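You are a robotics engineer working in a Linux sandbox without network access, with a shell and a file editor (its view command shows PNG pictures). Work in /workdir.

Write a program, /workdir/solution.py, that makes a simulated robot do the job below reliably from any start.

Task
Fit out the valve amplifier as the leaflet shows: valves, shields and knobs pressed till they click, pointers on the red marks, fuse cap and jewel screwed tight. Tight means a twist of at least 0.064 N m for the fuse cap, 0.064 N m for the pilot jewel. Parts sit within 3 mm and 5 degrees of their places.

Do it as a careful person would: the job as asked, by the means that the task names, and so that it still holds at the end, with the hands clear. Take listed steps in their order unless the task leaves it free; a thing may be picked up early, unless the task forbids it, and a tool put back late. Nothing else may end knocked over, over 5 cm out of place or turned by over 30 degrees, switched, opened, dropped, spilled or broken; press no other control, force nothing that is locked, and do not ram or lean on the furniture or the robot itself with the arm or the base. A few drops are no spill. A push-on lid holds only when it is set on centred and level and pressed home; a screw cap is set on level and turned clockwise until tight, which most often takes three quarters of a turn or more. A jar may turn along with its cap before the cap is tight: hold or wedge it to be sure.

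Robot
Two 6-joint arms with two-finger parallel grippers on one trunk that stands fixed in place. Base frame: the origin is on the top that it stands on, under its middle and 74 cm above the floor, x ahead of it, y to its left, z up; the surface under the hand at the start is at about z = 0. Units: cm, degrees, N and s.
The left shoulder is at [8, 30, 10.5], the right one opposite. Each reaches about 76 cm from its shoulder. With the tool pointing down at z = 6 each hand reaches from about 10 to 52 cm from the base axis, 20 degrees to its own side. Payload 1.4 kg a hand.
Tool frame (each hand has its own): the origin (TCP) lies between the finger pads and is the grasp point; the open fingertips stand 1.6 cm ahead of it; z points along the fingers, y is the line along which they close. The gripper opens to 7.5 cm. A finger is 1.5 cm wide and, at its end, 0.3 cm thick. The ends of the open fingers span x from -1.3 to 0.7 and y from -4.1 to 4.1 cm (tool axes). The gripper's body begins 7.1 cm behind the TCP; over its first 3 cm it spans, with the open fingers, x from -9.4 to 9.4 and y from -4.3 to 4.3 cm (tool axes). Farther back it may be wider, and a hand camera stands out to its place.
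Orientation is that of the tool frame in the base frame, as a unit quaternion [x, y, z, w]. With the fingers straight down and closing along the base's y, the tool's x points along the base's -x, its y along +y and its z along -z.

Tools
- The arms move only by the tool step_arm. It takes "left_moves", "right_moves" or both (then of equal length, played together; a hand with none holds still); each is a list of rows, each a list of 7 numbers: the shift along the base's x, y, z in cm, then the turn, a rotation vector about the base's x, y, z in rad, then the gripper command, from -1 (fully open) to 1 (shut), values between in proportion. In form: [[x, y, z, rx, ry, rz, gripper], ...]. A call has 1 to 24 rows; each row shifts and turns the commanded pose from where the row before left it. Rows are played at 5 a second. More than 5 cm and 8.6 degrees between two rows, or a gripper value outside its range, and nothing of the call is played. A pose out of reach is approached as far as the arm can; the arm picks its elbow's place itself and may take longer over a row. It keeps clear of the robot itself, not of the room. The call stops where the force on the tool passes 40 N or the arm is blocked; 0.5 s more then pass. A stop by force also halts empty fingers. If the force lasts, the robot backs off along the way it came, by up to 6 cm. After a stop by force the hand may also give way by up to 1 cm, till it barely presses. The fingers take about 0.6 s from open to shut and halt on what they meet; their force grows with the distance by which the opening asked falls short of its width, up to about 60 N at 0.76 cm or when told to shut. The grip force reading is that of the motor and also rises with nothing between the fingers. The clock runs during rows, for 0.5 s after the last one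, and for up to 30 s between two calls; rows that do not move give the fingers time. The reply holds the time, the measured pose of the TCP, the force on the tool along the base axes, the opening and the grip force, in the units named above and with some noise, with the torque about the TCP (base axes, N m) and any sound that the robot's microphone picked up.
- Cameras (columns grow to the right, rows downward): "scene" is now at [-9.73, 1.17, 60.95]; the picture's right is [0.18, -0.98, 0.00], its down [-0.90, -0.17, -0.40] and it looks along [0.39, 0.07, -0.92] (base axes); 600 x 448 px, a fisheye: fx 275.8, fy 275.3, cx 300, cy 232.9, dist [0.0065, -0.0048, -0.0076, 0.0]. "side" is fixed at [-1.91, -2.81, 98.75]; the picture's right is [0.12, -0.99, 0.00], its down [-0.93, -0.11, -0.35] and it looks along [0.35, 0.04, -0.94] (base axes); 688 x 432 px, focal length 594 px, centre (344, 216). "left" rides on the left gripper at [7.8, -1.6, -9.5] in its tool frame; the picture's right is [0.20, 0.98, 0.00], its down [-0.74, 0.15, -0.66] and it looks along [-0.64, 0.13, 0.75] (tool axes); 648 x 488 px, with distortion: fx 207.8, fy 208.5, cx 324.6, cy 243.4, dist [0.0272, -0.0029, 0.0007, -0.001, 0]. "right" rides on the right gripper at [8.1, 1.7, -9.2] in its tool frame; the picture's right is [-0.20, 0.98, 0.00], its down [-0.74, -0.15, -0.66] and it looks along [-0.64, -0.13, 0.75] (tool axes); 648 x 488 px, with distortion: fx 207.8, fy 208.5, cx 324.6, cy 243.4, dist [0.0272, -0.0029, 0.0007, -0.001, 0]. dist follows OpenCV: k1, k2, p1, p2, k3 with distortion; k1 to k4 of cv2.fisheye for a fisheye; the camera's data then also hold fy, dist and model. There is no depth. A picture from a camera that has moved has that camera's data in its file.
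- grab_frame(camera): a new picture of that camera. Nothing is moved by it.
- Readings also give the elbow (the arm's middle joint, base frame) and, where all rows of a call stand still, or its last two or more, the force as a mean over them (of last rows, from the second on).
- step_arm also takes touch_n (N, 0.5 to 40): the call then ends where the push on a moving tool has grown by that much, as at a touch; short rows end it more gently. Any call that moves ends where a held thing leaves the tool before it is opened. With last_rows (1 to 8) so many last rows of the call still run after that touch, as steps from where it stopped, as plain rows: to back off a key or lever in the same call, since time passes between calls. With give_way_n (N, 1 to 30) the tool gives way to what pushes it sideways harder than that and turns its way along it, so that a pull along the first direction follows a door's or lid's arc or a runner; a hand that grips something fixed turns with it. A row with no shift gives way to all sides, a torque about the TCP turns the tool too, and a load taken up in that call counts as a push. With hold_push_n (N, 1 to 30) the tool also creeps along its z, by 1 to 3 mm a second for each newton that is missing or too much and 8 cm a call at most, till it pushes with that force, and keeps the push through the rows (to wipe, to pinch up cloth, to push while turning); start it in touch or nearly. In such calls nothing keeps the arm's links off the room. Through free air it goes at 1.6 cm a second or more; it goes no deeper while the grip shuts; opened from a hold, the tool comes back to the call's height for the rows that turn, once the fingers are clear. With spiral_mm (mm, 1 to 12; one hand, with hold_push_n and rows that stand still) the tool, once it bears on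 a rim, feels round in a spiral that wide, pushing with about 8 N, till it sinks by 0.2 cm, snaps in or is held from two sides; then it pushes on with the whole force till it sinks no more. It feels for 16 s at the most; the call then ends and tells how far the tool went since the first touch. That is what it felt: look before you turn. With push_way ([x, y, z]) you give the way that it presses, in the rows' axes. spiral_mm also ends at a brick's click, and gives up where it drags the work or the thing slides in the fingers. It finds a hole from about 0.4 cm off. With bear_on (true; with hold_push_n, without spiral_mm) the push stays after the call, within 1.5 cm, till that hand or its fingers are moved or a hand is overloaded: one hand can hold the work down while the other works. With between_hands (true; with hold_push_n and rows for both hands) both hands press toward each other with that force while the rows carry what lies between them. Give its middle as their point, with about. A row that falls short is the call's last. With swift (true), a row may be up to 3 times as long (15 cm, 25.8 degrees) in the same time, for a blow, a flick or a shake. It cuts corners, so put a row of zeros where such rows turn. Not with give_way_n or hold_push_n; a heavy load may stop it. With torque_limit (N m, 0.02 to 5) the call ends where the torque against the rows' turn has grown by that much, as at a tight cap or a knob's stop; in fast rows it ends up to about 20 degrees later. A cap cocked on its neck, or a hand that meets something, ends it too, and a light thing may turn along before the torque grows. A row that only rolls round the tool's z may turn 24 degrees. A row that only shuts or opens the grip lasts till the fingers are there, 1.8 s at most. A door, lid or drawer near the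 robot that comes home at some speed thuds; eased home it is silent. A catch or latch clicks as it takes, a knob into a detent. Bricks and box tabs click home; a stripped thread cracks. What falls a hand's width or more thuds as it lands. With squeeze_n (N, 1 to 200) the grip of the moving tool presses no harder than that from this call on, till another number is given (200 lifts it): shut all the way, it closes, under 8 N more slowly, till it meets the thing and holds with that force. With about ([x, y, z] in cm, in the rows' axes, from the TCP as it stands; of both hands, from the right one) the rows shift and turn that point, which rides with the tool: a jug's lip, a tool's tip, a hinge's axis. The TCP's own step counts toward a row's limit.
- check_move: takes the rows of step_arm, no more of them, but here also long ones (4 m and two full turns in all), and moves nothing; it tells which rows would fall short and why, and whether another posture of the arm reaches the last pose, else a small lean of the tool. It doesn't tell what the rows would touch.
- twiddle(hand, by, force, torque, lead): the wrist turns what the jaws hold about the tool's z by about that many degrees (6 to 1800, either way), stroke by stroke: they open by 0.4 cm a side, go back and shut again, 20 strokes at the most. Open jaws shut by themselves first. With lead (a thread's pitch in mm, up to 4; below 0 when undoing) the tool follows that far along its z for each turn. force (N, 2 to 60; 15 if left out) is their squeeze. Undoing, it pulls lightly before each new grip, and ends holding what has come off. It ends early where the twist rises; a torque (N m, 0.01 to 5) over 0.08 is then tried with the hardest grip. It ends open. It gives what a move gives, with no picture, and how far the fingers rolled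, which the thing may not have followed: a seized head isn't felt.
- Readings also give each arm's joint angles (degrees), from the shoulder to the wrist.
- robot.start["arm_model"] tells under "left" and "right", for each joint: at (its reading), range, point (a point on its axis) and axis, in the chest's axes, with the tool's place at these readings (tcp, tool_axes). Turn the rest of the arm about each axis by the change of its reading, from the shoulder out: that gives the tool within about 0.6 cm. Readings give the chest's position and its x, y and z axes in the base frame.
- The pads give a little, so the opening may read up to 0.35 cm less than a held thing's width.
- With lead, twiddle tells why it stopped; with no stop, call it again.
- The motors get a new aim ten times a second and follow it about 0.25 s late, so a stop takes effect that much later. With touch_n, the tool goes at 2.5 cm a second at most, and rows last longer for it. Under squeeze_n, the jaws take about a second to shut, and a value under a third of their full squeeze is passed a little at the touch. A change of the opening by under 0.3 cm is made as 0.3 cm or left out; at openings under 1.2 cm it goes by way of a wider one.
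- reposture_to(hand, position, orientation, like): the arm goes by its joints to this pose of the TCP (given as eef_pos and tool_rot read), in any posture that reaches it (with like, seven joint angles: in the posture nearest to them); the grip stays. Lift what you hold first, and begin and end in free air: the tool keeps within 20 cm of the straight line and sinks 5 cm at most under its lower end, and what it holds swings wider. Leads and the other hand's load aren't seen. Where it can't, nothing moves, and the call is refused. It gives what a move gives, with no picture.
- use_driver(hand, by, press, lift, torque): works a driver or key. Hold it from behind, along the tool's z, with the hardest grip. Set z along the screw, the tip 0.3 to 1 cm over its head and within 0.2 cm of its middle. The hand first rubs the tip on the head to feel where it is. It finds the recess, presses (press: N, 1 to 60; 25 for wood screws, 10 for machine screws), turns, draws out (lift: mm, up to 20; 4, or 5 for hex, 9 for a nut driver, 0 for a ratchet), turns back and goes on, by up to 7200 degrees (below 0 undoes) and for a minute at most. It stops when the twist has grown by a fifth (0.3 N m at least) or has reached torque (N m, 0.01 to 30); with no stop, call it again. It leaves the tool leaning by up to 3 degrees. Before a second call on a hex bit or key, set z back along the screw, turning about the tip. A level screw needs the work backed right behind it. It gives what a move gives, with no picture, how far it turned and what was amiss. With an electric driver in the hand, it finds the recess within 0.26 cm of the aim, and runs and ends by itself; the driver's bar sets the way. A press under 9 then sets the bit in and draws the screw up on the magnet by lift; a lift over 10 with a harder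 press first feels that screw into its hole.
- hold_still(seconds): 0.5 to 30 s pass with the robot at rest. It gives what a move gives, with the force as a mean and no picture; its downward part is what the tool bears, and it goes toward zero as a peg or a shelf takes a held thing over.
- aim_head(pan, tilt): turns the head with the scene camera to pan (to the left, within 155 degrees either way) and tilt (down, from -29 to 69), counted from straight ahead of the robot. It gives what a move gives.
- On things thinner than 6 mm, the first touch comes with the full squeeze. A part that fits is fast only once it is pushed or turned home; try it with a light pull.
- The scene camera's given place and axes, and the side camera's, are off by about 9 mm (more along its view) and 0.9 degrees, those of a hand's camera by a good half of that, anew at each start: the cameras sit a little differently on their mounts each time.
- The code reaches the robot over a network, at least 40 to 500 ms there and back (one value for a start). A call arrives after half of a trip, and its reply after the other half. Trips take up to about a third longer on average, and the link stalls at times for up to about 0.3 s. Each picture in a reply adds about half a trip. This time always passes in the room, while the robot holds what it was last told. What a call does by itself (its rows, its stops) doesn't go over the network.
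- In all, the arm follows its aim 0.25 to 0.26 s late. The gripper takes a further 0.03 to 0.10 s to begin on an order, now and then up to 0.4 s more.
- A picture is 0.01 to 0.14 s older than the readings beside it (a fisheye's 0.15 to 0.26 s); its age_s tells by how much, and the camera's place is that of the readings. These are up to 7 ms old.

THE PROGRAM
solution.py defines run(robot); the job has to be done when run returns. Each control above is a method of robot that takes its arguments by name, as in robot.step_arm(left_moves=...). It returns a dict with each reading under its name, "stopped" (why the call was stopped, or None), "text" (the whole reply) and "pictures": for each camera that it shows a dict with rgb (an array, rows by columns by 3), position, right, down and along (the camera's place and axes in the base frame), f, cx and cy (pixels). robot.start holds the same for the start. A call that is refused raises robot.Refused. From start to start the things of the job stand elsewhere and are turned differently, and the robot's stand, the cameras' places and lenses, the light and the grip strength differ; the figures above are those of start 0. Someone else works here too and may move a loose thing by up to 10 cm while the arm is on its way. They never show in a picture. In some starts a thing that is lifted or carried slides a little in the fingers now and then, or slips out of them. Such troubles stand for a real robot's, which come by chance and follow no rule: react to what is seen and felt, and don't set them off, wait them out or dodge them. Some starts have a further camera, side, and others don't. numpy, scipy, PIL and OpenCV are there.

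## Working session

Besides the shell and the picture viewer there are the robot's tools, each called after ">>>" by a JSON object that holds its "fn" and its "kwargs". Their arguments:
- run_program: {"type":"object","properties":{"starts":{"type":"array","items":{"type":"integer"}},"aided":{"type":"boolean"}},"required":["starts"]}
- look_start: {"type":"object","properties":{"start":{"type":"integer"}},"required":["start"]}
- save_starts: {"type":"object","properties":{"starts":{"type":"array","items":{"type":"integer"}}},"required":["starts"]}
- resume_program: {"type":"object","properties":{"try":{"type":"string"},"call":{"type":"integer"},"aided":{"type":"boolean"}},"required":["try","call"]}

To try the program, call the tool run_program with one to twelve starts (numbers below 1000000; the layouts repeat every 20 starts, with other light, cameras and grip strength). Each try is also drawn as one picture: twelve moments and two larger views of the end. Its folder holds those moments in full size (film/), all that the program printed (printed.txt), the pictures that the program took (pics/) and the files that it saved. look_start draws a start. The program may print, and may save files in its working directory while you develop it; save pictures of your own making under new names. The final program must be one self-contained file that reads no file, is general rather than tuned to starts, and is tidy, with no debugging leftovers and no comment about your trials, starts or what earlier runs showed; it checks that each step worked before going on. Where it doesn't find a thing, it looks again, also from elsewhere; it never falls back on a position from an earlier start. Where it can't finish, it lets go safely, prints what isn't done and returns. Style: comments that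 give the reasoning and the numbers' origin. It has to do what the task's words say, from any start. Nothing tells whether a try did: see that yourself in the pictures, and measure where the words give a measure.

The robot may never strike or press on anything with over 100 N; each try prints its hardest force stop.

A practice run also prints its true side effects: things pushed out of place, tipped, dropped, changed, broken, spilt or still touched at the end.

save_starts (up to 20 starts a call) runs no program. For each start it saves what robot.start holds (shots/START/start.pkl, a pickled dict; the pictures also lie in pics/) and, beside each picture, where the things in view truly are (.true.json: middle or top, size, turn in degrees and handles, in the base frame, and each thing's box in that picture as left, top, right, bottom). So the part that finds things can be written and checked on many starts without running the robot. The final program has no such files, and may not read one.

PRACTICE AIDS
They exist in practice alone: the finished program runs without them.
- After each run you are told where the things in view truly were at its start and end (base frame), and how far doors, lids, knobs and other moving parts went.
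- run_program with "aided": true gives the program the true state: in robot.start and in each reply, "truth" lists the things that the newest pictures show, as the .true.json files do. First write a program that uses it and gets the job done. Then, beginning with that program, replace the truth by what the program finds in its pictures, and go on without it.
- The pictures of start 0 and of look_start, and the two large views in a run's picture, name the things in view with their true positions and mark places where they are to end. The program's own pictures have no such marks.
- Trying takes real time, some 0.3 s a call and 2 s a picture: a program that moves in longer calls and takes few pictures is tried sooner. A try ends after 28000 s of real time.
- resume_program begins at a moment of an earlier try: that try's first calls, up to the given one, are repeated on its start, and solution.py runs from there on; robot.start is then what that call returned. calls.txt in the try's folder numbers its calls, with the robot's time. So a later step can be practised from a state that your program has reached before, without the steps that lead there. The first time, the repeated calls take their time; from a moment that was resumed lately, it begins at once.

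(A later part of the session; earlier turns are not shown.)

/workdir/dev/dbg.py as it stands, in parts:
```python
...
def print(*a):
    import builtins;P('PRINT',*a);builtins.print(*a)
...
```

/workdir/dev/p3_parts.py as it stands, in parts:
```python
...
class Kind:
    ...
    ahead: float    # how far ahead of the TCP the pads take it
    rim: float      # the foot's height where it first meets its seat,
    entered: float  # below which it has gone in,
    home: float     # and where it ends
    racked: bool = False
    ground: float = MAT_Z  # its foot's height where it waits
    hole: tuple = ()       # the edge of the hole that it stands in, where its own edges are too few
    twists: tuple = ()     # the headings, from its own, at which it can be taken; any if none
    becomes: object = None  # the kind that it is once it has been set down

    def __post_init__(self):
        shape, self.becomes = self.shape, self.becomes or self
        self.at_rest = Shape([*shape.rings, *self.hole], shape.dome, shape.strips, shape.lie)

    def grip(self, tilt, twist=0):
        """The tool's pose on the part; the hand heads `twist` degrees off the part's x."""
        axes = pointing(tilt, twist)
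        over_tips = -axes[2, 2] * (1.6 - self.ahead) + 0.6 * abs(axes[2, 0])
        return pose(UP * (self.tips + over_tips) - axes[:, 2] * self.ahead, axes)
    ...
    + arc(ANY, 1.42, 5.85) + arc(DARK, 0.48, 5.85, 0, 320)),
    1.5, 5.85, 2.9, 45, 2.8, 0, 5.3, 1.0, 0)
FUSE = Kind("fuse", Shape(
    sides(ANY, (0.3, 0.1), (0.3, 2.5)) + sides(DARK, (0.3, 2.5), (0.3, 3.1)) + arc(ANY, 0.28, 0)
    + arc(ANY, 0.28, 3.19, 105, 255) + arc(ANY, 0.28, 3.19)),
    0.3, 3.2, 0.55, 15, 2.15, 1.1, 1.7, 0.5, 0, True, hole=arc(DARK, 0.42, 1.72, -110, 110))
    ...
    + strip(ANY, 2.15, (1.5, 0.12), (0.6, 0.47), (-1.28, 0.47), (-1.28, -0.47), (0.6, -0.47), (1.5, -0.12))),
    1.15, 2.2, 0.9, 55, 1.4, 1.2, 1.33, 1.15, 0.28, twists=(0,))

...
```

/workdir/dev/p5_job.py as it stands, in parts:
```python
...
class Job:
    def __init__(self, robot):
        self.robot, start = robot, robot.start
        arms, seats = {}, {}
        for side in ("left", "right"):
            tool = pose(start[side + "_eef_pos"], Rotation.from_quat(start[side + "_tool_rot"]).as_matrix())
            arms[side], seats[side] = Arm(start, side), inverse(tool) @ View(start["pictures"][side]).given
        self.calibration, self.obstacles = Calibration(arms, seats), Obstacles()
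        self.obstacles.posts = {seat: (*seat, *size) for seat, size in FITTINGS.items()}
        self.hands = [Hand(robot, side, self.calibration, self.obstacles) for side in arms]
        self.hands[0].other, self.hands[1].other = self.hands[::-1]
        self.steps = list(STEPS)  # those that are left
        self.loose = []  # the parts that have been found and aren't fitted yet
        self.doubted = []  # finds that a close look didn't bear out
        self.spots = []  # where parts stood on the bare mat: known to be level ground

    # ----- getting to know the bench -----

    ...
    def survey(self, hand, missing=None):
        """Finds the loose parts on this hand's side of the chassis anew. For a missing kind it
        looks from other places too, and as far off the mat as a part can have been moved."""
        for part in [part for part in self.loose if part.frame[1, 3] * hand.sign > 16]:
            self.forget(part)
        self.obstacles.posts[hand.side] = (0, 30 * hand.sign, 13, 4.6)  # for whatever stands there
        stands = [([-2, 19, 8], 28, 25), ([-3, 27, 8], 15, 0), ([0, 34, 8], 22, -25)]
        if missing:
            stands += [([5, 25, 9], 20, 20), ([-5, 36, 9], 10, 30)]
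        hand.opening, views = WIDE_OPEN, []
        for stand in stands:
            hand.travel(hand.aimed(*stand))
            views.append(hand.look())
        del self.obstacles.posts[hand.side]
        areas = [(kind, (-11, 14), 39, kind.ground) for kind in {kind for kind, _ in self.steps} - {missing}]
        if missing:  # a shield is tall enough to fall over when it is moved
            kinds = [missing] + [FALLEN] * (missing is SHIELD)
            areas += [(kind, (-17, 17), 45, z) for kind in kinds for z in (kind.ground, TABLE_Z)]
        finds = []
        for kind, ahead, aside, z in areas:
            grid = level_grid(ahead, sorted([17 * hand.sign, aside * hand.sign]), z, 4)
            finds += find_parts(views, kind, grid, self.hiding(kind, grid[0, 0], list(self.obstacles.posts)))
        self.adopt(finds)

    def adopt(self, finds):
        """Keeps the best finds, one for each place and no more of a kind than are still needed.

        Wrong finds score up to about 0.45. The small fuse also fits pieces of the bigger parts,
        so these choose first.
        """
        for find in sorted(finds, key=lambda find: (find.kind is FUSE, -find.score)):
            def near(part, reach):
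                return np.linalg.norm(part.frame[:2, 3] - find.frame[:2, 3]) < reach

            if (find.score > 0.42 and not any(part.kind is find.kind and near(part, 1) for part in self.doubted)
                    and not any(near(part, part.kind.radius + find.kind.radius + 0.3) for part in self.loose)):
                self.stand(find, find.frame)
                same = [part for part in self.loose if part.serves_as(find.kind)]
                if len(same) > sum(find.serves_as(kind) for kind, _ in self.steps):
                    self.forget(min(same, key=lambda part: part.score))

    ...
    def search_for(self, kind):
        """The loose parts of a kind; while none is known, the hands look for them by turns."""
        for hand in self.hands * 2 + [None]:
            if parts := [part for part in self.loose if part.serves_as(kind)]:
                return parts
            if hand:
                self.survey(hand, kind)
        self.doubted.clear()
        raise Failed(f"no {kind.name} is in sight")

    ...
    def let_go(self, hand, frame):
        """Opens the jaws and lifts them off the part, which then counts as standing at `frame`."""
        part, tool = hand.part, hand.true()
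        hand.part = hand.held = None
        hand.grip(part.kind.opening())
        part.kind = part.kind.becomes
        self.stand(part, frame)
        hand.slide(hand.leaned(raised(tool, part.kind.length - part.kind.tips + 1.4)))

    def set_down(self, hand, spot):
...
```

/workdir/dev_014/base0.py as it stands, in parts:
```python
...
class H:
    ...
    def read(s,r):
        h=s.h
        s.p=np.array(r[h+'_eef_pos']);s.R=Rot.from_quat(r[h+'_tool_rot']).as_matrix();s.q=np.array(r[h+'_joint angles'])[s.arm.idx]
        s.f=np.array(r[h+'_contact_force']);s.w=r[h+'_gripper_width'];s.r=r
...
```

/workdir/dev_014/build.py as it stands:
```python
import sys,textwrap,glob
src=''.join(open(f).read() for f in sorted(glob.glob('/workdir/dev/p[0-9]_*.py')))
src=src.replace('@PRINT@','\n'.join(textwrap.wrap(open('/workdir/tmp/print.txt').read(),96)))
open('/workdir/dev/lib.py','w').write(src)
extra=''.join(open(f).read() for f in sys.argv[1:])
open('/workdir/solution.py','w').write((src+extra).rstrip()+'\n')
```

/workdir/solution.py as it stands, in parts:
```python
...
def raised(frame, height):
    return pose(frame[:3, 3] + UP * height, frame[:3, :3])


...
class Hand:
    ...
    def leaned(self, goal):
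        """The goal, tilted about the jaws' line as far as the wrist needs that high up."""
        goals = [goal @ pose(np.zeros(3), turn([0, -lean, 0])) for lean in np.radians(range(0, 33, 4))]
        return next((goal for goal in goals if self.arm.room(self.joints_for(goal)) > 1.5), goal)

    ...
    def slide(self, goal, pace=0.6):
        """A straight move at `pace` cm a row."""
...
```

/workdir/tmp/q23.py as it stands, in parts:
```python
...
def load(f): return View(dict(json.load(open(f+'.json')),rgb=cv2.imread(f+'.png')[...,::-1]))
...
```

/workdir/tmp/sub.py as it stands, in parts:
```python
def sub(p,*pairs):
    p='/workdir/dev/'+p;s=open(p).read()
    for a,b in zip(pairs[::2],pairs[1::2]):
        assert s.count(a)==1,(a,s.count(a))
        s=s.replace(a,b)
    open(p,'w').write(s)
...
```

```bash
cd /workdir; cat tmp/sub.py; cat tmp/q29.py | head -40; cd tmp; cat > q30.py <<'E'
import pickle,glob,numpy as np,collections,sys
T=collections.defaultdict(list);F=collections.defaultdict(list)
for f in sorted(sum([glob.glob('../runs/%s_start*/log.pkl'%p) for p in sys.argv[1:]],[])):
    for l in pickle.load(open(f,'rb')):
        if l['what']!='survey': continue
        best={}
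        for name,fr,s,ad in l['finds']:
            if abs(fr[2,3]+6.52)<.01: continue
            m=[i for i,t in enumerate(l['truth']) if t[0]==name and np.linalg.norm(t[1][:2]-fr[:2,3])<1 and t[3]<5]
            other=[t for t in l['truth'] if np.linalg.norm(t[1][:2]-fr[:2,3])<3]
            if m: best[m[0]]=max(best.get(m[0],(0,))[0],s),name
            elif not other: F[name].append(s)
        for s,name in best.values(): T[name].append(s)
for k in T: print(k,len(T[k]),'true',np.sort(T[k])[:6].round(2),'false',np.sort(F[k])[-6:].round(2))
E
python3 q30.py 013 014
```

```text
def sub(p,*pairs):
    p='/workdir/dev/'+p;s=open(p).read()
    for a,b in zip(pairs[::2],pairs[1::2]):
        assert s.count(a)==1,(a,s.count(a))
        s=s.replace(a,b)
    open(p,'w').write(s)
def between(p,a,b,new):
    p='/workdir/dev/'+p;s=open(p).read();assert s.count(a)==1,a;i=s.index(a);j=s.index(b,i) if b else len(s)
    open(p,'w').write(s[:i]+new+s[j:])
from rl import *
T={};F={};S={}
for d in sorted(glob.glob('/workdir/runs/01[347]_start*')):
    log=pickle.load(open(d+'/log.pkl','rb'))
    for e in [l for l in log if l['what']=='survey'][:2 if '017' in d else 9]:
        for name,f,s,kept in e['finds']:
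            ok=any(t[0]==name and np.linalg.norm(t[1][:2]-f[:2,3])<1 for t in e['truth'])
            other=any(np.linalg.norm(t[1][:2]-f[:2,3])<2.5 for t in e['truth'])
            (T if ok else F).setdefault(name,[]).append(s if ok or not other else 0)
    for e in log:
        if e['what']=='sight' and e['truth'] and np.linalg.norm(e['found'][:3,3]-e['truth'][0])<1.2: S.setdefault(e['kind'],[]).append(e['score'])
for k in T: print(k,len(T[k]),'true',np.sort(T[k])[:4],'false (bare)',np.sort(F[k])[-3:],'sight',np.sort(S[k])[:4])
rectifier valve 25 true [0.64 0.64 0.65 0.67 0.67 0.67] false [0.32 0.32 0.32 0.34 0.34 0.34]
fuse cap 41 true [0.69 0.73 0.74 0.74 0.74 0.74] false [0.41 0.41 0.42 0.42 0.42 0.42]
power valve 78 true [0.52 0.54 0.54 0.55 0.56 0.57] false [0.35 0.35 0.36 0.36 0.37 0.38]
pilot jewel 41 true [0.62 0.62 0.62 0.62 0.63 0.63] false [0.58 0.58 0.59 0.59 0.59 0.6 ]
fuse 40 true [0.45 0.48 0.48 0.49 0.49 0.5 ] false [0.38 0.38 0.4  0.4  0.41 0.41]
valve shield 86 true [0.56 0.57 0.59 0.59 0.59 0.6 ] false [0.4  0.4  0.42 0.43 0.45 0.45]
pointer knob 93 true [0.62 0.63 0.64 0.65 0.66 0.66] false [0.42 0.43 0.43 0.44 0.45 0.47]
preamp valve 78 true [0.58 0.59 0.61 0.61 0.62 0.62] false [0.36 0.36 0.36 0.37 0.38 0.4 ]
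```

```bash
cd /workdir; grep -h -B8 -A6 "left the tool" runs/017_start17/out.txt | cut -c1-240; grep -c "left the tool" runs/01[34]_start*/out.txt | grep -v ":0"
```

```text
 1061    measure 438 marks [25, 29] score [0.77 0.42 0.   0.   0.  ] at [-5.34 -5.81  1.65] moved [-0.01  0.   -0.  ] tilt 0.2 yaw -0.2 | err [-0.04 -0.01  0.07] tilt 0 yaw 0.0
 1067     press 8 [-5.39 -5.78  0.31] [ 2.4  0.2 10.7] 0.9 0
 1069     press 11 [-5.4  -5.79  0.27] [ 2.3  2.6 15. ] 0.9 0
 1070     press 14 [-5.45 -5.81  0.24] [ 0.2 -0.7 17.2] 0.9 0
 1071     press 17 [-5.5  -5.8   0.19] [ 0.3 -1.5 19.2] 0.9 0
 1072    ! 445 step_arm ['heard: snap']
 1072     press 20 [-5.58 -5.89 -0.01] [ 1.3 -0.3 21.4] 0.9 1
 1074     press 0 [-5.33 -5.78  0.26] [ 0.2 -1.   4.4] 0.9 1
 1078    ! 448 step_arm ['stopped in row 5 (right hand): the held thing left the tool; the commanded pose is now the measured one']
 1079 PRINT Setback: the right arm was stopped: stopped in row 5 (right hand): the held thing left the tool; the commanded pose is now the measured one.
 1079  recover 449 [(array([ 5.56, 12.24,  9.33]), 1.47), (array([-5.64, -5.97,  4.29]), 1.81)]
 1079    truth left [('pointer knob', array([-5.2 ,  5.8 ,  0.28]), 0, 0), ('pointer knob', array([-5.3 , -0.  ,  0.28]), 0, 0), ('pointer knob', array([-5.3 , -5.8 ,  0.28]), 0, 0)]
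 1079    truth right [('pointer knob', array([-5.2 ,  5.8 ,  0.28]), 0, 0), ('pointer knob', array([-5.3 , -0.  ,  0.28]), 0, 0), ('pointer knob', array([-5.3 , -5.8 ,  0.28]), 0, 0)]
 1079    truth scene [('pointer knob', array([-5.2 ,  5.8 ,  0.28]), 0, 0), ('pointer knob', array([-5.3 , -0.  ,  0.28]), 0, 0), ('pointer knob', array([-5.3 , -5.8 ,  0.28]), 0, 0)]
 1082 == pointer knob (-5.3, -5.8) call 453 cpu 625
 1082  grasp right 25 0  [-5.3  -5.8   0.28]
```

```bash
cd /workdir/tmp; python3 - <<'E'
from sub import *
sub('p5_job.py',
'''        self.spots = []  # where parts stood on the bare mat: known to be level ground
''','''        self.spots = []  # where parts stood on the bare mat: known to be level ground
        self.seen_by = {}  # for each kind, the hand on whose side it waits
''',
'''        self.adopt(finds)

''','''        self.adopt(finds)
        self.seen_by.update({find.kind: hand for find in finds if find in self.loose})

''',
'''        Wrong finds score up to about 0.45. The small fuse also fits pieces of the bigger parts,
        so these choose first.
        """
        for find in sorted(finds, key=lambda find: (find.kind is FUSE, -find.score)):
            def near(part, reach):
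                return np.linalg.norm(part.frame[:2, 3] - find.frame[:2, 3]) < reach

            if (find.score > 0.42 and not any(part.kind is find.kind and near(part, 1) for part in self.doubted)
                    and not any(near(part, part.kind.radius + find.kind.radius + 0.3) for part in self.loose)):
''','''        The small fuse also fits pieces of the bigger parts, so these choose first.
        """
        for find in sorted(finds, key=lambda find: (find.kind is FUSE, -find.score)):
            def overlaps(part):
                reach = part.kind.becomes.radius + find.kind.becomes.radius + 0.3
                return np.linalg.norm(part.frame[:2, 3] - find.frame[:2, 3]) < reach

            doubted = any(part.kind is find.kind and np.linalg.norm(part.frame[:2, 3] - find.frame[:2, 3]) < 1
                          for part in self.doubted)
            if find.score > find.kind.least_score and not doubted and not any(map(overlaps, self.loose)):
''',
'''        for hand in self.hands * 2 + [None]:
''','''        for hand in sorted(self.hands, key=lambda hand: hand is not self.seen_by.get(kind)) * 2 + [None]:
''',
'''        hand.slide(hand.leaned(raised(tool, part.kind.length - part.kind.tips + 1.4)))
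''','''        above = hand.leaned(raised(tool, part.kind.length - part.kind.tips + 1.4))
        try:
            hand.slide(above)
        except Failed:  # a finger that brushes the part counts as a hold, and the robot stops at its end
            hand.slide(above)
''')
sub('p3_parts.py',
'''    becomes: object = None  # the kind that it is once it has been set down
''','''    becomes: object = None  # the kind that it is once it has been set down
    least_score: float = 0.42  # of a find: chance gives up to 0.4, and 0.47 for a plain outline
''',
'''    1.5, 5.85, 2.9, 45, 2.8, 0, 5.3, 1.0, 0)''','''    1.5, 5.85, 2.9, 45, 2.8, 0, 5.3, 1.0, 0, least_score=0.5)''',
'''1.33, 1.15, 0.28, twists=(0,))''','''1.33, 1.15, 0.28, twists=(0,), least_score=0.5)''')
E
cd ..; python3 dev/build.py dev/dbg.py; python3 -c "import ast;ast.parse(open('solution.py').read())"; cd tmp; python3 plan.py 0 2>&1 | tail -20
```

```text
0 [33.3  2.1] l20 l25 l25 r40 r40 r40 r35 r35 r40 l10 l20/15 l20/25 r30 r20 r20
```

>>> {"fn": "run_program", "kwargs": {"starts": [32,33,34,35,36,37,38,39,40,41,42,43], "aided": true}}

```text
start 32: the program ran to its end; ended at 1272 s after 691 calls; force stops 1, the hardest at 40 N; side effects: none; picture: runs/018_start32/film.png
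truly, at the start (base frame, cm): amplifier chassis middle [32.8, 5.4, 6.4], turned -89.0 degrees; mains fuse middle [34.1, 36.5, 2.7], turned -89.0 degrees; rectifier valve middle [34.2, 30.0, 5.6], turned -89.0 degrees; power valve middle [40.6, 36.6, 6.3], turned -89.0 degrees; power valve middle [40.7, 30.1, 6.3], turned -89.0 degrees; preamp valve middle [42.4, -17.9, 3.8], turned -89.0 degrees; preamp valve middle [42.5, -22.9, 3.8], turned -89.0 degrees; preamp valve middle [42.6, -27.9, 3.8], turned -89.0 degrees; valve shield middle [34.8, -16.0, 4.0], turned -89.0 degrees; valve shield middle [35.0, -22.2, 4.0], turned -89.0 degrees; valve shield middle [35.1, -28.4, 4.0], turned -89.0 degrees; fuse cap middle [26.4, 35.3, 2.5], turned -89.0 degrees; pilot jewel middle [26.6, 28.8, 2.1], turned -89.0 degrees; pointer knob middle [27.8, -15.8, 2.2], turned -54.0 degrees; pointer knob middle [27.9, -22.3, 2.2], turned -139.0 degrees; pointer knob middle [28.1, -28.2, 2.2], turned -74.0 degrees
truly, at the end (base frame, cm): amplifier chassis middle [32.8, 5.4, 6.4], turned -89.0 degrees; rectifier valve middle [37.5, 11.3, 10.5], turned -150.0 degrees; power valve middle [37.8, -0.3, 11.2], turned 126.0 degrees; power valve middle [37.6, 5.5, 11.2], turned -147.0 degrees; preamp valve middle [32.3, 11.2, 9.3], turned -70.0 degrees; preamp valve middle [32.4, 5.4, 9.3], turned -87.0 degrees; preamp valve middle [32.6, -0.4, 9.3], turned -74.0 degrees; valve shield middle [32.3, 11.2, 9.4], turned -88.0 degrees; valve shield middle [32.4, 5.4, 9.4], turned -90.0 degrees; valve shield middle [32.6, -0.4, 9.4], turned -64.0 degrees; fuse cap middle [30.3, 17.5, 8.8], turned -97.0 degrees; pilot jewel middle [30.9, -6.8, 7.8], turned -142.0 degrees; pointer knob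 middle [27.6, 11.1, 7.9], turned -90.0 degrees; pointer knob middle [27.8, 5.3, 7.9], turned -89.0 degrees; pointer knob middle [27.9, -0.5, 7.9], turned -90.0 degrees; amplifier job board middle [34.3, 5.4, 1.5], turned -89.0 degrees
All parts are fitted.

start 33: the program ran to its end; ended at 1481 s after 685 calls; force stops 0; side effects: none; picture: runs/018_start33/film.png
truly, at the start (base frame, cm): amplifier chassis middle [32.5, 2.0, 6.4], turned -90.0 degrees; mains fuse middle [34.5, 33.0, 2.7], turned -90.0 degrees; rectifier valve middle [34.5, 26.5, 5.6], turned -90.0 degrees; power valve middle [41.0, 33.0, 6.3], turned -90.0 degrees; power valve middle [41.0, 26.5, 6.3], turned -90.0 degrees; preamp valve middle [41.5, -21.5, 3.8], turned -90.0 degrees; preamp valve middle [41.5, -26.5, 3.8], turned -90.0 degrees; preamp valve middle [41.5, -31.5, 3.8], turned -90.0 degrees; valve shield middle [34.0, -19.5, 4.0], turned -90.0 degrees; valve shield middle [34.0, -25.7, 4.0], turned -90.0 degrees; valve shield middle [34.0, -31.9, 4.0], turned -90.0 degrees; fuse cap middle [26.8, 32.0, 2.5], turned -90.0 degrees; pilot jewel middle [26.8, 25.5, 2.1], turned -90.0 degrees; pointer knob middle [27.0, -19.1, 2.2], turned -55.0 degrees; pointer knob middle [26.9, -25.6, 2.2], turned -140.0 degrees; pointer knob middle [27.0, -31.5, 2.2], turned -75.0 degrees
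truly, at the end (base frame, cm): amplifier chassis middle [32.5, 2.0, 6.4], turned -90.0 degrees; rectifier valve middle [37.3, 7.8, 10.5], turned -150.0 degrees; power valve middle [37.3, -3.8, 11.2], turned -173.0 degrees; power valve middle [37.3, 2.0, 11.2], turned -146.0 degrees; preamp valve middle [32.1, 7.8, 9.3], turned -78.0 degrees; preamp valve middle [32.1, 2.0, 9.3], turned -86.0 degrees; preamp valve middle [32.1, -3.8, 9.3], turned -73.0 degrees; valve shield middle [32.1, 7.8, 9.4], turned -86.0 degrees; valve shield middle [32.1, 2.0, 9.4], turned -79.0 degrees; valve shield middle [32.1, -3.8, 9.4], turned -52.0 degrees; fuse cap middle [30.3, 14.2, 8.8], turned -107.0 degrees; pilot jewel middle [30.3, -10.2, 7.8], turned -153.0 degrees; pointer knob middle [27.4, 2.0, 7.9], turned -90.0 degrees; pointer knob middle [27.4, 7.8, 7.9], turned -90.0 degrees; pointer knob middle [27.4, -3.8, 7.9], turned -90.0 degrees; amplifier job board middle [34.0, 2.0, 1.5], turned -90.0 degrees
All parts are fitted.

start 34: the program ran to its end; ended at 1324 s after 701 calls; force stops 0; side effects: none; picture: runs/018_start34/film.png
truly, at the start (base frame, cm): amplifier chassis middle [32.6, 2.5, 6.4], turned -90.0 degrees; mains fuse middle [34.8, 33.4, 2.7], turned -90.0 degrees; rectifier valve middle [34.7, 26.9, 5.6], turned -90.0 degrees; power valve middle [41.3, 33.4, 6.3], turned -90.0 degrees; power valve middle [41.2, 26.9, 6.3], turned -90.0 degrees; preamp valve middle [41.5, -21.1, 3.8], turned -90.0 degrees; preamp valve middle [41.4, -26.1, 3.8], turned -90.0 degrees; preamp valve middle [41.4, -31.1, 3.8], turned -90.0 degrees; valve shield middle [34.0, -19.0, 4.0], turned -90.0 degrees; valve shield middle [34.0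, -25.2, 4.0], turned -90.0 degrees; valve shield middle [33.9, -31.4, 4.0], turned -90.0 degrees; fuse cap middle [27.1, 32.5, 2.5], turned -90.0 degrees; pilot jewel middle [27.0, 26.0, 2.1], turned -90.0 degrees; pointer knob middle [27.0, -18.6, 2.2], turned -55.0 degrees; pointer knob middle [26.9, -25.1, 2.2], turned -140.0 degrees; pointer knob middle [26.9, -31.0, 2.2], turned -75.0 degrees
truly, at the end (base frame, cm): amplifier chassis middle [32.6, 2.4, 6.4], turned -90.0 degrees; rectifier valve middle [37.4, 8.2, 10.5], turned -149.0 degrees; power valve middle [37.4, -3.4, 11.2], turned 177.0 degrees; power valve middle [37.4, 2.4, 11.2], turned -146.0 degrees; preamp valve middle [32.3, 8.2, 9.3], turned -76.0 degrees; preamp valve middle [32.2, 2.4, 9.3], turned -84.0 degrees; preamp valve middle [32.2, -3.3, 9.3], turned -80.0 degrees; valve shield middle [32.3, 8.2, 9.4], turned -86.0 degrees; valve shield middle [32.2, 2.4, 9.4], turned -98.0 degrees; valve shield middle [32.2, -3.4, 9.4], turned -58.0 degrees; fuse cap middle [30.5, 14.7, 8.8], turned -120.0 degrees; pilot jewel middle [30.4, -9.7, 7.8], turned -153.0 degrees; pointer knob middle [27.6, 8.3, 7.9], turned -90.0 degrees; pointer knob middle [27.6, 2.5, 7.9], turned -90.0 degrees; pointer knob middle [27.5, -3.3, 7.9], turned -90.0 degrees; amplifier job board middle [34.1, 2.4, 1.5], turned -90.0 degrees
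All parts are fitted.

start 35: the program ran to its end; ended at 1287 s after 667 calls; force stops 1, the hardest at 40 N; side effects: none; picture: runs/018_start35/film.png
truly, at the start (base frame, cm): amplifier chassis middle [32.5, 2.0, 6.4], turned -90.0 degrees; mains fuse middle [34.5, 33.0, 2.7], turned -90.0 degrees; rectifier valve middle [34.5, 26.5, 5.6], turned -90.0 degrees; power valve middle [41.0, 33.0, 6.3], turned -90.0 degrees; power valve middle [41.0, 26.5, 6.3], turned -90.0 degrees; preamp valve middle [41.5, -21.5, 3.8], turned -90.0 degrees; preamp valve middle [41.5, -26.5, 3.8], turned -90.0 degrees; preamp valve middle [41.5, -31.5, 3.8], turned -90.0 degrees; valve shield middle [34.0, -19.5, 4.0], turned -90.0 degrees; valve shield middle [34.0, -25.7, 4.0], turned -90.0 degrees; valve shield middle [34.0, -31.9, 4.0], turned -90.0 degrees; fuse cap middle [26.8, 32.0, 2.5], turned -90.0 degrees; pilot jewel middle [26.8, 25.5, 2.1], turned -90.0 degrees; pointer knob middle [27.0, -19.1, 2.2], turned -55.0 degrees; pointer knob middle [26.9, -25.6, 2.2], turned -140.0 degrees; pointer knob middle [27.0, -31.5, 2.2], turned -75.0 degrees
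truly, at the end (base frame, cm): amplifier chassis middle [32.5, 2.0, 6.4], turned -90.0 degrees; rectifier valve middle [37.3, 7.8, 10.5], turned -149.0 degrees; power valve middle [37.3, -3.8, 11.2], turned -173.0 degrees; power valve middle [37.3, 2.0, 11.2], turned -147.0 degrees; preamp valve middle [32.1, 7.8, 9.3], turned -80.0 degrees; preamp valve middle [32.1, 2.0, 9.3], turned -89.0 degrees; preamp valve middle [32.1, -3.8, 9.3], turned -75.0 degrees; valve shield middle [32.1, 7.8, 9.4], turned -87.0 degrees; valve shield middle [32.1, 2.0, 9.4], turned -80.0 degrees; valve shield middle [32.1, -3.8, 9.4], turned -63.0 degrees; fuse cap middle [30.3, 14.2, 8.8], turned -109.0 degrees; pilot jewel middle [30.3, -10.2, 7.8], turned -157.0 degrees; pointer knob middle [27.4, 7.8, 7.9], turned -91.0 degrees; pointer knob middle [27.4, 2.0, 7.9], turned -91.0 degrees; pointer knob middle [27.4, -3.8, 7.9], turned -91.0 degrees; amplifier job board middle [34.0, 2.0, 1.5], turned -90.0 degrees
All parts are fitted.

start 36: the program ran to its end; ended at 1267 s after 702 calls; force stops 0; side effects: none; picture: runs/018_start36/film.png
truly, at the start (base frame, cm): amplifier chassis middle [32.5, 2.0, 6.4], turned -90.0 degrees; mains fuse middle [34.5, 33.0, 2.7], turned -90.0 degrees; rectifier valve middle [34.5, 26.5, 5.6], turned -90.0 degrees; power valve middle [41.0, 33.0, 6.3], turned -90.0 degrees; power valve middle [41.0, 26.5, 6.3], turned -90.0 degrees; preamp valve middle [41.5, -21.5, 3.8], turned -90.0 degrees; preamp valve middle [41.5, -26.5, 3.8], turned -90.0 degrees; preamp valve middle [41.5, -31.5, 3.8], turned -90.0 degrees; valve shield middle [34.0, -19.5, 4.0], turned -90.0 degrees; valve shield middle [34.0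, -25.7, 4.0], turned -90.0 degrees; valve shield middle [34.0, -31.9, 4.0], turned -90.0 degrees; fuse cap middle [26.8, 32.0, 2.5], turned -90.0 degrees; pilot jewel middle [26.8, 25.5, 2.1], turned -90.0 degrees; pointer knob middle [27.0, -19.1, 2.2], turned -55.0 degrees; pointer knob middle [26.9, -25.6, 2.2], turned -140.0 degrees; pointer knob middle [27.0, -31.5, 2.2], turned -75.0 degrees
truly, at the end (base frame, cm): amplifier chassis middle [32.5, 2.0, 6.4], turned -90.0 degrees; rectifier valve middle [37.3, 7.8, 10.5], turned -138.0 degrees; power valve middle [37.3, -3.8, 11.2], turned -171.0 degrees; power valve middle [37.3, 2.0, 11.2], turned -145.0 degrees; preamp valve middle [32.1, 7.8, 9.3], turned -88.0 degrees; preamp valve middle [32.1, 2.0, 9.3], turned -85.0 degrees; preamp valve middle [32.1, -3.8, 9.3], turned -81.0 degrees; valve shield middle [32.1, 7.8, 9.4], turned -76.0 degrees; valve shield middle [32.1, 2.0, 9.4], turned -89.0 degrees; valve shield middle [32.1, -3.8, 9.4], turned -60.0 degrees; fuse cap middle [30.3, 14.2, 8.8], turned -124.0 degrees; pilot jewel middle [30.3, -10.2, 7.8], turned -153.0 degrees; pointer knob middle [27.4, 7.8, 7.9], turned -90.0 degrees; pointer knob middle [27.4, 2.0, 7.9], turned -90.0 degrees; pointer knob middle [27.4, -3.8, 7.9], turned -90.0 degrees; amplifier job board middle [34.0, 2.0, 1.5], turned -90.0 degrees
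All parts are fitted.

start 37: the program ran to its end; ended at 1538 s after 684 calls; force stops 0; side effects: none; picture: runs/018_start37/film.png
truly, at the start (base frame, cm): amplifier chassis middle [32.6, 1.8, 6.4], turned -90.0 degrees; mains fuse middle [34.7, 32.8, 2.7], turned -90.0 degrees; rectifier valve middle [34.6, 26.3, 5.6], turned -90.0 degrees; power valve middle [41.2, 32.8, 6.3], turned -90.0 degrees; power valve middle [41.1, 26.3, 6.3], turned -90.0 degrees; preamp valve middle [41.6, -21.7, 3.8], turned -90.0 degrees; preamp valve middle [41.6, -26.7, 3.8], turned -90.0 degrees; preamp valve middle [41.6, -31.7, 3.8], turned -90.0 degrees; valve shield middle [34.1, -19.7, 4.0], turned -90.0 degrees; valve shield middle [34.1, -25.9, 4.0], turned -90.0 degrees; valve shield middle [34.1, -32.1, 4.0], turned -90.0 degrees; fuse cap middle [27.0, 31.8, 2.5], turned -90.0 degrees; pilot jewel middle [26.9, 25.3, 2.1], turned -90.0 degrees; pointer knob middle [27.1, -19.3, 2.2], turned -55.0 degrees; pointer knob middle [27.0, -25.8, 2.2], turned -140.0 degrees; pointer knob middle [27.1, -31.7, 2.2], turned -75.0 degrees
truly, at the end (base frame, cm): amplifier chassis middle [32.6, 1.8, 6.4], turned -90.0 degrees; rectifier valve middle [37.4, 7.6, 10.5], turned -149.0 degrees; power valve middle [37.4, -4.0, 11.2], turned -173.0 degrees; power valve middle [37.4, 1.8, 11.2], turned -146.0 degrees; preamp valve middle [32.2, 7.6, 9.3], turned -68.0 degrees; preamp valve middle [32.2, 1.8, 9.3], turned -85.0 degrees; preamp valve middle [32.2, -4.0, 9.3], turned -71.0 degrees; valve shield middle [32.2, 7.6, 9.4], turned -89.0 degrees; valve shield middle [32.2, 1.8, 9.4], turned -94.0 degrees; valve shield middle [32.2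, -4.0, 9.4], turned -60.0 degrees; fuse cap middle [30.4, 14.0, 8.8], turned -112.0 degrees; pilot jewel middle [30.4, -10.4, 7.8], turned -161.0 degrees; pointer knob middle [27.6, 7.6, 7.9], turned -91.0 degrees; pointer knob middle [27.6, 1.8, 7.9], turned -90.0 degrees; pointer knob middle [27.5, -4.0, 7.9], turned -91.0 degrees; amplifier job board middle [34.1, 1.8, 1.5], turned -90.0 degrees
All parts are fitted.

start 38: the program ran to its end; ended at 1136 s after 634 calls; force stops 0; side effects: none; picture: runs/018_start38/film.png
truly, at the start (base frame, cm): amplifier chassis middle [32.5, 2.0, 6.4], turned -90.0 degrees; mains fuse middle [34.5, 33.0, 2.7], turned -90.0 degrees; rectifier valve middle [34.5, 26.5, 5.6], turned -90.0 degrees; power valve middle [41.0, 33.0, 6.3], turned -90.0 degrees; power valve middle [41.0, 26.5, 6.3], turned -90.0 degrees; preamp valve middle [41.5, -21.5, 3.8], turned -90.0 degrees; preamp valve middle [41.5, -26.5, 3.8], turned -90.0 degrees; preamp valve middle [41.5, -31.5, 3.8], turned -90.0 degrees; valve shield middle [34.0, -19.5, 4.0], turned -90.0 degrees; valve shield middle [34.0, -25.7, 4.0], turned -90.0 degrees; valve shield middle [34.0, -31.9, 4.0], turned -90.0 degrees; fuse cap middle [26.8, 32.0, 2.5], turned -90.0 degrees; pilot jewel middle [26.8, 25.5, 2.1], turned -90.0 degrees; pointer knob middle [27.0, -19.1, 2.2], turned -55.0 degrees; pointer knob middle [26.9, -25.6, 2.2], turned -140.0 degrees; pointer knob middle [27.0, -31.5, 2.2], turned -75.0 degrees
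truly, at the end (base frame, cm): amplifier chassis middle [32.5, 2.0, 6.4], turned -90.0 degrees; rectifier valve middle [37.3, 7.8, 10.5], turned -148.0 degrees; power valve middle [37.3, -3.8, 11.2], turned -172.0 degrees; power valve middle [37.3, 2.0, 11.2], turned -146.0 degrees; preamp valve middle [32.1, 7.8, 9.3], turned -69.0 degrees; preamp valve middle [32.1, 2.0, 9.3], turned -86.0 degrees; preamp valve middle [32.1, -3.8, 9.3], turned -72.0 degrees; valve shield middle [32.1, 7.8, 9.4], turned -86.0 degrees; valve shield middle [32.1, 2.0, 9.4], turned -89.0 degrees; valve shield middle [32.1, -3.8, 9.4], turned -61.0 degrees; fuse cap middle [30.3, 14.2, 8.8], turned -124.0 degrees; pilot jewel middle [30.3, -10.2, 7.8], turned -153.0 degrees; pointer knob middle [27.4, 7.8, 7.9], turned -90.0 degrees; pointer knob middle [27.4, 2.0, 7.9], turned -90.0 degrees; pointer knob middle [27.4, -3.8, 7.9], turned -91.0 degrees; amplifier job board middle [34.0, 2.0, 1.5], turned -90.0 degrees
All parts are fitted.

start 39: the program ran to its end; ended at 1274 s after 709 calls; force stops 0; side effects: none; picture: runs/018_start39/film.png
truly, at the start (base frame, cm): amplifier chassis middle [32.9, 1.1, 6.4], turned -89.0 degrees; mains fuse middle [34.6, 32.1, 2.7], turned -89.0 degrees; rectifier valve middle [34.6, 25.6, 5.6], turned -89.0 degrees; power valve middle [41.1, 32.2, 6.3], turned -89.0 degrees; power valve middle [41.1, 25.7, 6.3], turned -89.0 degrees; preamp valve middle [42.1, -22.3, 3.8], turned -89.0 degrees; preamp valve middle [42.1, -27.3, 3.8], turned -89.0 degrees; preamp valve middle [42.2, -32.3, 3.8], turned -89.0 degrees; valve shield middle [34.6, -20.4, 4.0], turned -89.0 degrees; valve shield middle [34.6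, -26.6, 4.0], turned -89.0 degrees; valve shield middle [34.7, -32.8, 4.0], turned -89.0 degrees; fuse cap middle [26.9, 31.1, 2.5], turned -89.0 degrees; pilot jewel middle [26.9, 24.6, 2.1], turned -89.0 degrees; pointer knob middle [27.6, -20.0, 2.2], turned -54.0 degrees; pointer knob middle [27.6, -26.5, 2.2], turned -139.0 degrees; pointer knob middle [27.7, -32.5, 2.2], turned -74.0 degrees
truly, at the end (base frame, cm): amplifier chassis middle [32.9, 1.1, 6.4], turned -89.0 degrees; rectifier valve middle [37.6, 7.0, 10.5], turned -147.0 degrees; power valve middle [37.7, -4.6, 11.2], turned -171.0 degrees; power valve middle [37.7, 1.2, 11.2], turned -145.0 degrees; preamp valve middle [32.4, 6.9, 9.3], turned -78.0 degrees; preamp valve middle [32.5, 1.1, 9.3], turned -86.0 degrees; preamp valve middle [32.5, -4.7, 9.3], turned -72.0 degrees; valve shield middle [32.4, 6.9, 9.4], turned -93.0 degrees; valve shield middle [32.5, 1.1, 9.4], turned -78.0 degrees; valve shield middle [32.5, -4.7, 9.4], turned -61.0 degrees; fuse cap middle [30.6, 13.3, 8.8], turned -104.0 degrees; pilot jewel middle [30.8, -11.1, 7.8], turned -153.0 degrees; pointer knob middle [27.7, 6.9, 7.9], turned -90.0 degrees; pointer knob middle [27.8, 1.1, 7.9], turned -90.0 degrees; pointer knob middle [27.9, -4.7, 7.9], turned -90.0 degrees; amplifier job board middle [34.4, 1.1, 1.5], turned -89.0 degrees
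All parts are fitted.

start 40: the program ran to its end; ended at 1497 s after 715 calls; force stops 0; side effects: none; picture: runs/018_start40/film.png
truly, at the start (base frame, cm): amplifier chassis middle [33.3, 2.1, 6.4], turned -91.0 degrees; mains fuse middle [35.8, 33.1, 2.7], turned -91.0 degrees; rectifier valve middle [35.7, 26.6, 5.6], turned -91.0 degrees; power valve middle [42.3, 33.0, 6.3], turned -91.0 degrees; power valve middle [42.2, 26.5, 6.3], turned -91.0 degrees; preamp valve middle [41.9, -21.5, 3.8], turned -91.0 degrees; preamp valve middle [41.8, -26.5, 3.8], turned -91.0 degrees; preamp valve middle [41.7, -31.5, 3.8], turned -91.0 degrees; valve shield middle [34.4, -19.4, 4.0], turned -91.0 degrees; valve shield middle [34.3, -25.6, 4.0], turned -91.0 degrees; valve shield middle [34.2, -31.8, 4.0], turned -91.0 degrees; fuse cap middle [28.1, 32.2, 2.5], turned -91.0 degrees; pilot jewel middle [28.0, 25.7, 2.1], turned -91.0 degrees; pointer knob middle [27.4, -18.8, 2.2], turned -56.0 degrees; pointer knob middle [27.3, -25.3, 2.2], turned -141.0 degrees; pointer knob middle [27.3, -31.3, 2.2], turned -76.0 degrees
truly, at the end (base frame, cm): amplifier chassis middle [33.3, 2.1, 6.4], turned -91.0 degrees; rectifier valve middle [38.2, 7.8, 10.5], turned -149.0 degrees; power valve middle [38.0, -3.8, 11.2], turned -174.0 degrees; power valve middle [38.1, 2.0, 11.2], turned -147.0 degrees; preamp valve middle [33.0, 7.9, 9.3], turned -79.0 degrees; preamp valve middle [32.9, 2.1, 9.3], turned -86.0 degrees; preamp valve middle [32.8, -3.7, 9.3], turned -73.0 degrees; valve shield middle [33.0, 7.9, 9.4], turned -87.0 degrees; valve shield middle [32.9, 2.1, 9.4], turned -90.0 degrees; valve shield middle [32.8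, -3.7, 9.4], turned -63.0 degrees; fuse cap middle [31.3, 14.4, 8.8], turned -125.0 degrees; pilot jewel middle [30.9, -10.0, 7.8], turned -154.0 degrees; pointer knob middle [28.3, 8.0, 7.9], turned -91.0 degrees; pointer knob middle [28.2, 2.2, 7.9], turned -91.0 degrees; pointer knob middle [28.1, -3.6, 7.9], turned -91.0 degrees; amplifier job board middle [34.8, 2.1, 1.5], turned -91.0 degrees
All parts are fitted.

start 41: the program ran to its end; ended at 1275 s after 668 calls; force stops 1, the hardest at 40 N; side effects: none; picture: runs/018_start41/film.png
truly, at the start (base frame, cm): amplifier chassis middle [32.6, 1.5, 6.4], turned -89.0 degrees; mains fuse middle [33.8, 32.6, 2.7], turned -89.0 degrees; rectifier valve middle [34.0, 26.1, 5.6], turned -89.0 degrees; power valve middle [40.3, 32.7, 6.3], turned -89.0 degrees; power valve middle [40.5, 26.2, 6.3], turned -89.0 degrees; preamp valve middle [42.2, -21.7, 3.8], turned -89.0 degrees; preamp valve middle [42.4, -26.7, 3.8], turned -89.0 degrees; preamp valve middle [42.5, -31.7, 3.8], turned -89.0 degrees; valve shield middle [34.7, -19.9, 4.0], turned -89.0 degrees; valve shield middle [34.8, -26.1, 4.0], turned -89.0 degrees; valve shield middle [35.0, -32.3, 4.0], turned -89.0 degrees; fuse cap middle [26.2, 31.4, 2.5], turned -89.0 degrees; pilot jewel middle [26.3, 24.9, 2.1], turned -89.0 degrees; pointer knob middle [27.7, -19.7, 2.2], turned -54.0 degrees; pointer knob middle [27.8, -26.2, 2.2], turned -139.0 degrees; pointer knob middle [28.0, -32.1, 2.2], turned -74.0 degrees
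truly, at the end (base frame, cm): amplifier chassis middle [32.6, 1.5, 6.4], turned -89.0 degrees; rectifier valve middle [37.3, 7.5, 10.5], turned -147.0 degrees; power valve middle [37.6, -4.1, 11.2], turned -172.0 degrees; power valve middle [37.4, 1.7, 11.2], turned -146.0 degrees; preamp valve middle [32.1, 7.3, 9.3], turned -77.0 degrees; preamp valve middle [32.2, 1.5, 9.3], turned -84.0 degrees; preamp valve middle [32.4, -4.3, 9.3], turned -72.0 degrees; valve shield middle [32.1, 7.3, 9.4], turned -92.0 degrees; valve shield middle [32.2, 1.5, 9.4], turned -82.0 degrees; valve shield middle [32.4, -4.3, 9.4], turned -61.0 degrees; fuse cap middle [30.1, 13.7, 8.8], turned -133.0 degrees; pilot jewel middle [30.7, -10.7, 7.8], turned -124.0 degrees; pointer knob middle [27.4, 7.2, 7.9], turned -89.0 degrees; pointer knob middle [27.6, 1.4, 7.9], turned -89.0 degrees; pointer knob middle [27.7, -4.4, 7.9], turned -89.0 degrees; amplifier job board middle [34.1, 1.6, 1.5], turned -89.0 degrees
All parts are fitted.

start 42: the program ran to its end; ended at 1332 s after 677 calls; force stops 0; side effects: none; picture: runs/018_start42/film.png
truly, at the start (base frame, cm): amplifier chassis middle [33.0, 1.6, 6.4], turned -90.0 degrees; mains fuse middle [35.1, 32.6, 2.7], turned -90.0 degrees; rectifier valve middle [35.1, 26.1, 5.6], turned -90.0 degrees; power valve middle [41.6, 32.6, 6.3], turned -90.0 degrees; power valve middle [41.6, 26.1, 6.3], turned -90.0 degrees; preamp valve middle [41.9, -21.9, 3.8], turned -90.0 degrees; preamp valve middle [41.9, -26.9, 3.8], turned -90.0 degrees; preamp valve middle [41.8, -31.9, 3.8], turned -90.0 degrees; valve shield middle [34.4, -19.9, 4.0], turned -90.0 degrees; valve shield middle [34.4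, -26.1, 4.0], turned -90.0 degrees; valve shield middle [34.3, -32.3, 4.0], turned -90.0 degrees; fuse cap middle [27.4, 31.6, 2.5], turned -90.0 degrees; pilot jewel middle [27.4, 25.1, 2.1], turned -90.0 degrees; pointer knob middle [27.4, -19.4, 2.2], turned -55.0 degrees; pointer knob middle [27.3, -25.9, 2.2], turned -140.0 degrees; pointer knob middle [27.4, -31.9, 2.2], turned -75.0 degrees
truly, at the end (base frame, cm): amplifier chassis middle [33.0, 1.6, 6.4], turned -90.0 degrees; rectifier valve middle [37.8, 7.4, 10.5], turned -149.0 degrees; power valve middle [37.8, -4.2, 11.2], turned -173.0 degrees; power valve middle [37.8, 1.6, 11.2], turned -145.0 degrees; preamp valve middle [32.6, 7.4, 9.3], turned -69.0 degrees; preamp valve middle [32.6, 1.6, 9.3], turned -86.0 degrees; preamp valve middle [32.6, -4.2, 9.3], turned -72.0 degrees; valve shield middle [32.6, 7.4, 9.4], turned -87.0 degrees; valve shield middle [32.6, 1.6, 9.4], turned -79.0 degrees; valve shield middle [32.6, -4.2, 9.4], turned -61.0 degrees; fuse cap middle [30.8, 13.8, 8.8], turned -115.0 degrees; pilot jewel middle [30.7, -10.6, 7.8], turned -154.0 degrees; pointer knob middle [27.9, 7.4, 7.9], turned -91.0 degrees; pointer knob middle [27.9, 1.6, 7.9], turned -91.0 degrees; pointer knob middle [27.9, -4.2, 7.9], turned -91.0 degrees; amplifier job board middle [34.5, 1.6, 1.5], turned -90.0 degrees
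All parts are fitted.

start 43: the program ran to its end; ended at 1251 s after 638 calls; force stops 1, the hardest at 40 N; side effects: none; picture: runs/018_start43/film.png
truly, at the start (base frame, cm): amplifier chassis middle [32.5, 2.0, 6.4], turned -90.0 degrees; mains fuse middle [34.5, 33.0, 2.7], turned -90.0 degrees; rectifier valve middle [34.5, 26.5, 5.6], turned -90.0 degrees; power valve middle [41.0, 33.0, 6.3], turned -90.0 degrees; power valve middle [41.0, 26.5, 6.3], turned -90.0 degrees; preamp valve middle [41.5, -21.5, 3.8], turned -90.0 degrees; preamp valve middle [41.5, -26.5, 3.8], turned -90.0 degrees; preamp valve middle [41.5, -31.5, 3.8], turned -90.0 degrees; valve shield middle [34.0, -19.5, 4.0], turned -90.0 degrees; valve shield middle [34.0, -25.7, 4.0], turned -90.0 degrees; valve shield middle [34.0, -31.9, 4.0], turned -90.0 degrees; fuse cap middle [26.8, 32.0, 2.5], turned -90.0 degrees; pilot jewel middle [26.8, 25.5, 2.1], turned -90.0 degrees; pointer knob middle [27.0, -19.1, 2.2], turned -55.0 degrees; pointer knob middle [26.9, -25.6, 2.2], turned -140.0 degrees; pointer knob middle [27.0, -31.5, 2.2], turned -75.0 degrees
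truly, at the end (base frame, cm): amplifier chassis middle [32.5, 2.0, 6.4], turned -90.0 degrees; rectifier valve middle [37.3, 7.8, 10.5], turned -149.0 degrees; power valve middle [37.3, -3.8, 11.2], turned -174.0 degrees; power valve middle [37.3, 2.0, 11.2], turned -146.0 degrees; preamp valve middle [32.1, 7.8, 9.3], turned -78.0 degrees; preamp valve middle [32.1, 2.0, 9.3], turned -85.0 degrees; preamp valve middle [32.1, -3.8, 9.3], turned -72.0 degrees; valve shield middle [32.1, 7.8, 9.4], turned -86.0 degrees; valve shield middle [32.1, 2.0, 9.4], turned -89.0 degrees; valve shield middle [32.1, -3.8, 9.4], turned -60.0 degrees; fuse cap middle [30.3, 14.2, 8.8], turned -167.0 degrees; pilot jewel middle [30.3, -10.2, 7.8], turned -121.0 degrees; pointer knob middle [27.4, 7.8, 7.9], turned -90.0 degrees; pointer knob middle [27.4, 2.0, 7.9], turned -91.0 degrees; pointer knob middle [27.4, -3.8, 7.9], turned -91.0 degrees; amplifier job board middle [34.0, 2.0, 1.5], turned -90.0 degrees
All parts are fitted.
```

```bash
cd /workdir; cp -r dev dev_018; grep -E "PRINT|after|has left|leant|refused|stopped|thud|crack" runs/018_start*/out.txt | cut -c1-200 | grep -v "All parts" | grep -v "torque" | head -70
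```

```text
runs/018_start32/out.txt:  232    ! 131 step_arm ['heard: snap', 'stopped in row 2 (left hand): the force on the tool passed its limit at 40 N (the readings are from after the stop); the commanded pos
runs/018_start32/out.txt:  834    after (array([-2.21, 12.26,  0.93]), np.float64(-8.378740347270764), 0)
runs/018_start32/out.txt: 1105    after (array([ -2.19, -12.15,   0.33]), np.float64(-53.378740347270764), 0)
runs/018_start33/out.txt:  994    after (array([-2.2 , 12.2 ,  0.93]), np.float64(-17.0), 0)
runs/018_start33/out.txt: 1261    after (array([ -2.2 , -12.2 ,   0.33]), np.float64(-63.0), 0)
runs/018_start33/out.txt: 1453    ! 666 step_arm ['the right tool went since the first touch: [-0.01, 0.06, -0.81]', 'stopped in row 1 (right hand): it sank and bears again, or is held from two sides;
runs/018_start34/out.txt:  898    after (array([-2.17, 12.19,  0.93]), np.float64(-29.674756121817268), 0)
runs/018_start34/out.txt: 1129    after (array([ -2.13, -12.21,   0.33]), np.float64(-62.67475612181725), 0)
runs/018_start34/out.txt: 1241    ! 646 step_arm ['stopped in row 4 (right hand): the held thing left the tool; the commanded pose is now the measured one']
runs/018_start35/out.txt:  188    ! 98 step_arm ['heard: snap', 'stopped in row 2 (left hand): the force on the tool passed its limit at 40 N (the readings are from after the stop); the commanded pose
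runs/018_start35/out.txt:  724    ! 390 step_arm ['the left tool went since the first touch: [0.22, 0.04, -0.64]', 'stopped in row 1 (left hand): it sank and bears again, or is held from two sides; th
runs/018_start35/out.txt:  893    after (array([-2.2 , 12.2 ,  0.93]), np.float64(-19.0), 0)
runs/018_start35/out.txt: 1116    after (array([ -2.2 , -12.2 ,   0.33]), np.float64(-67.0), 0)
runs/018_start35/out.txt: 1275    ! 657 step_arm ['stopped in row 4 (right hand): the held thing left the tool; the commanded pose is now the measured one']
runs/018_start36/out.txt:  270   has left 158 valve shield [  1.44 -21.48  -5.4 ] [ -3.   -23.7   -5.44]
runs/018_start36/out.txt:  919    after (array([-2.2 , 12.2 ,  0.93]), np.float64(-34.0), 0)
runs/018_start36/out.txt: 1127    after (array([ -2.2 , -12.2 ,   0.33]), np.float64(-63.0), 0)
runs/018_start37/out.txt:  866    ! 399 step_arm ['the left tool went since the first touch: [0.29, 0.05, -0.64]', 'stopped in row 1 (left hand): it sank and bears again, or is held from two sides; th
runs/018_start37/out.txt: 1065    after (array([-2.21, 12.2 ,  0.93]), np.float64(-21.97607933517517), 0)
runs/018_start37/out.txt: 1345    after (array([ -2.19, -12.2 ,   0.33]), np.float64(-70.97607933517517), 0)
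runs/018_start38/out.txt:  770    after (array([-2.2 , 12.2 ,  0.93]), np.float64(-34.0), 0)
runs/018_start38/out.txt:  973    after (array([ -2.2 , -12.2 ,   0.33]), np.float64(-63.0), 0)
runs/018_start39/out.txt:  870    after (array([-2.29, 12.22,  0.93]), np.float64(-14.53149905769277), 0)
runs/018_start39/out.txt: 1110    after (array([ -2.21, -12.18,   0.33]), np.float64(-63.53149905769277), 0)
runs/018_start40/out.txt: 1048    after (array([-2.21, 12.26,  0.93]), np.float64(-34.02695034861361), 0)
runs/018_start40/out.txt: 1284    after (array([ -2.19, -12.14,   0.33]), np.float64(-63.02695034861361), 0)
runs/018_start41/out.txt:  199    ! 107 step_arm ['heard: snap', 'stopped in row 1 (left hand): the force on the tool passed its limit at 40 N (the readings are from after the stop); the commanded pos
runs/018_start41/out.txt:  882    after (array([-2.18, 12.26,  0.93]), np.float64(-44.515047480438994), 0)
runs/018_start41/out.txt: 1107    after (array([ -2.22, -12.15,   0.33]), np.float64(-35.515047480438994), 0)
runs/018_start41/out.txt: 1156    ! 588 step_arm ['the right tool went since the first touch: [-0.02, -0.04, -0.82]', 'stopped in row 1 (right hand): it sank and bears again, or is held from two sides
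runs/018_start42/out.txt:  931    after (array([-2.25, 12.19,  0.93]), np.float64(-24.75616354565659), 0)
runs/018_start42/out.txt: 1149    after (array([ -2.25, -12.21,   0.33]), np.float64(-63.75616354565659), 0)
runs/018_start42/out.txt: 1192    ! 587 step_arm ['the right tool went since the first touch: [-0.02, -0.02, -0.8]', 'stopped in row 1 (right hand): it sank and bears again, or is held from two sides;
runs/018_start43/out.txt:  132    ! 67 step_arm ['heard: snap', 'stopped in row 2 (left hand): the force on the tool passed its limit at 40 N (the readings are from after the stop); the commanded pose
runs/018_start43/out.txt:  876    after (array([-2.2 , 12.2 ,  0.93]), np.float64(-77.0), 0)
runs/018_start43/out.txt: 1090    after (array([ -2.2 , -12.2 ,   0.33]), np.float64(-31.0), 0)
```

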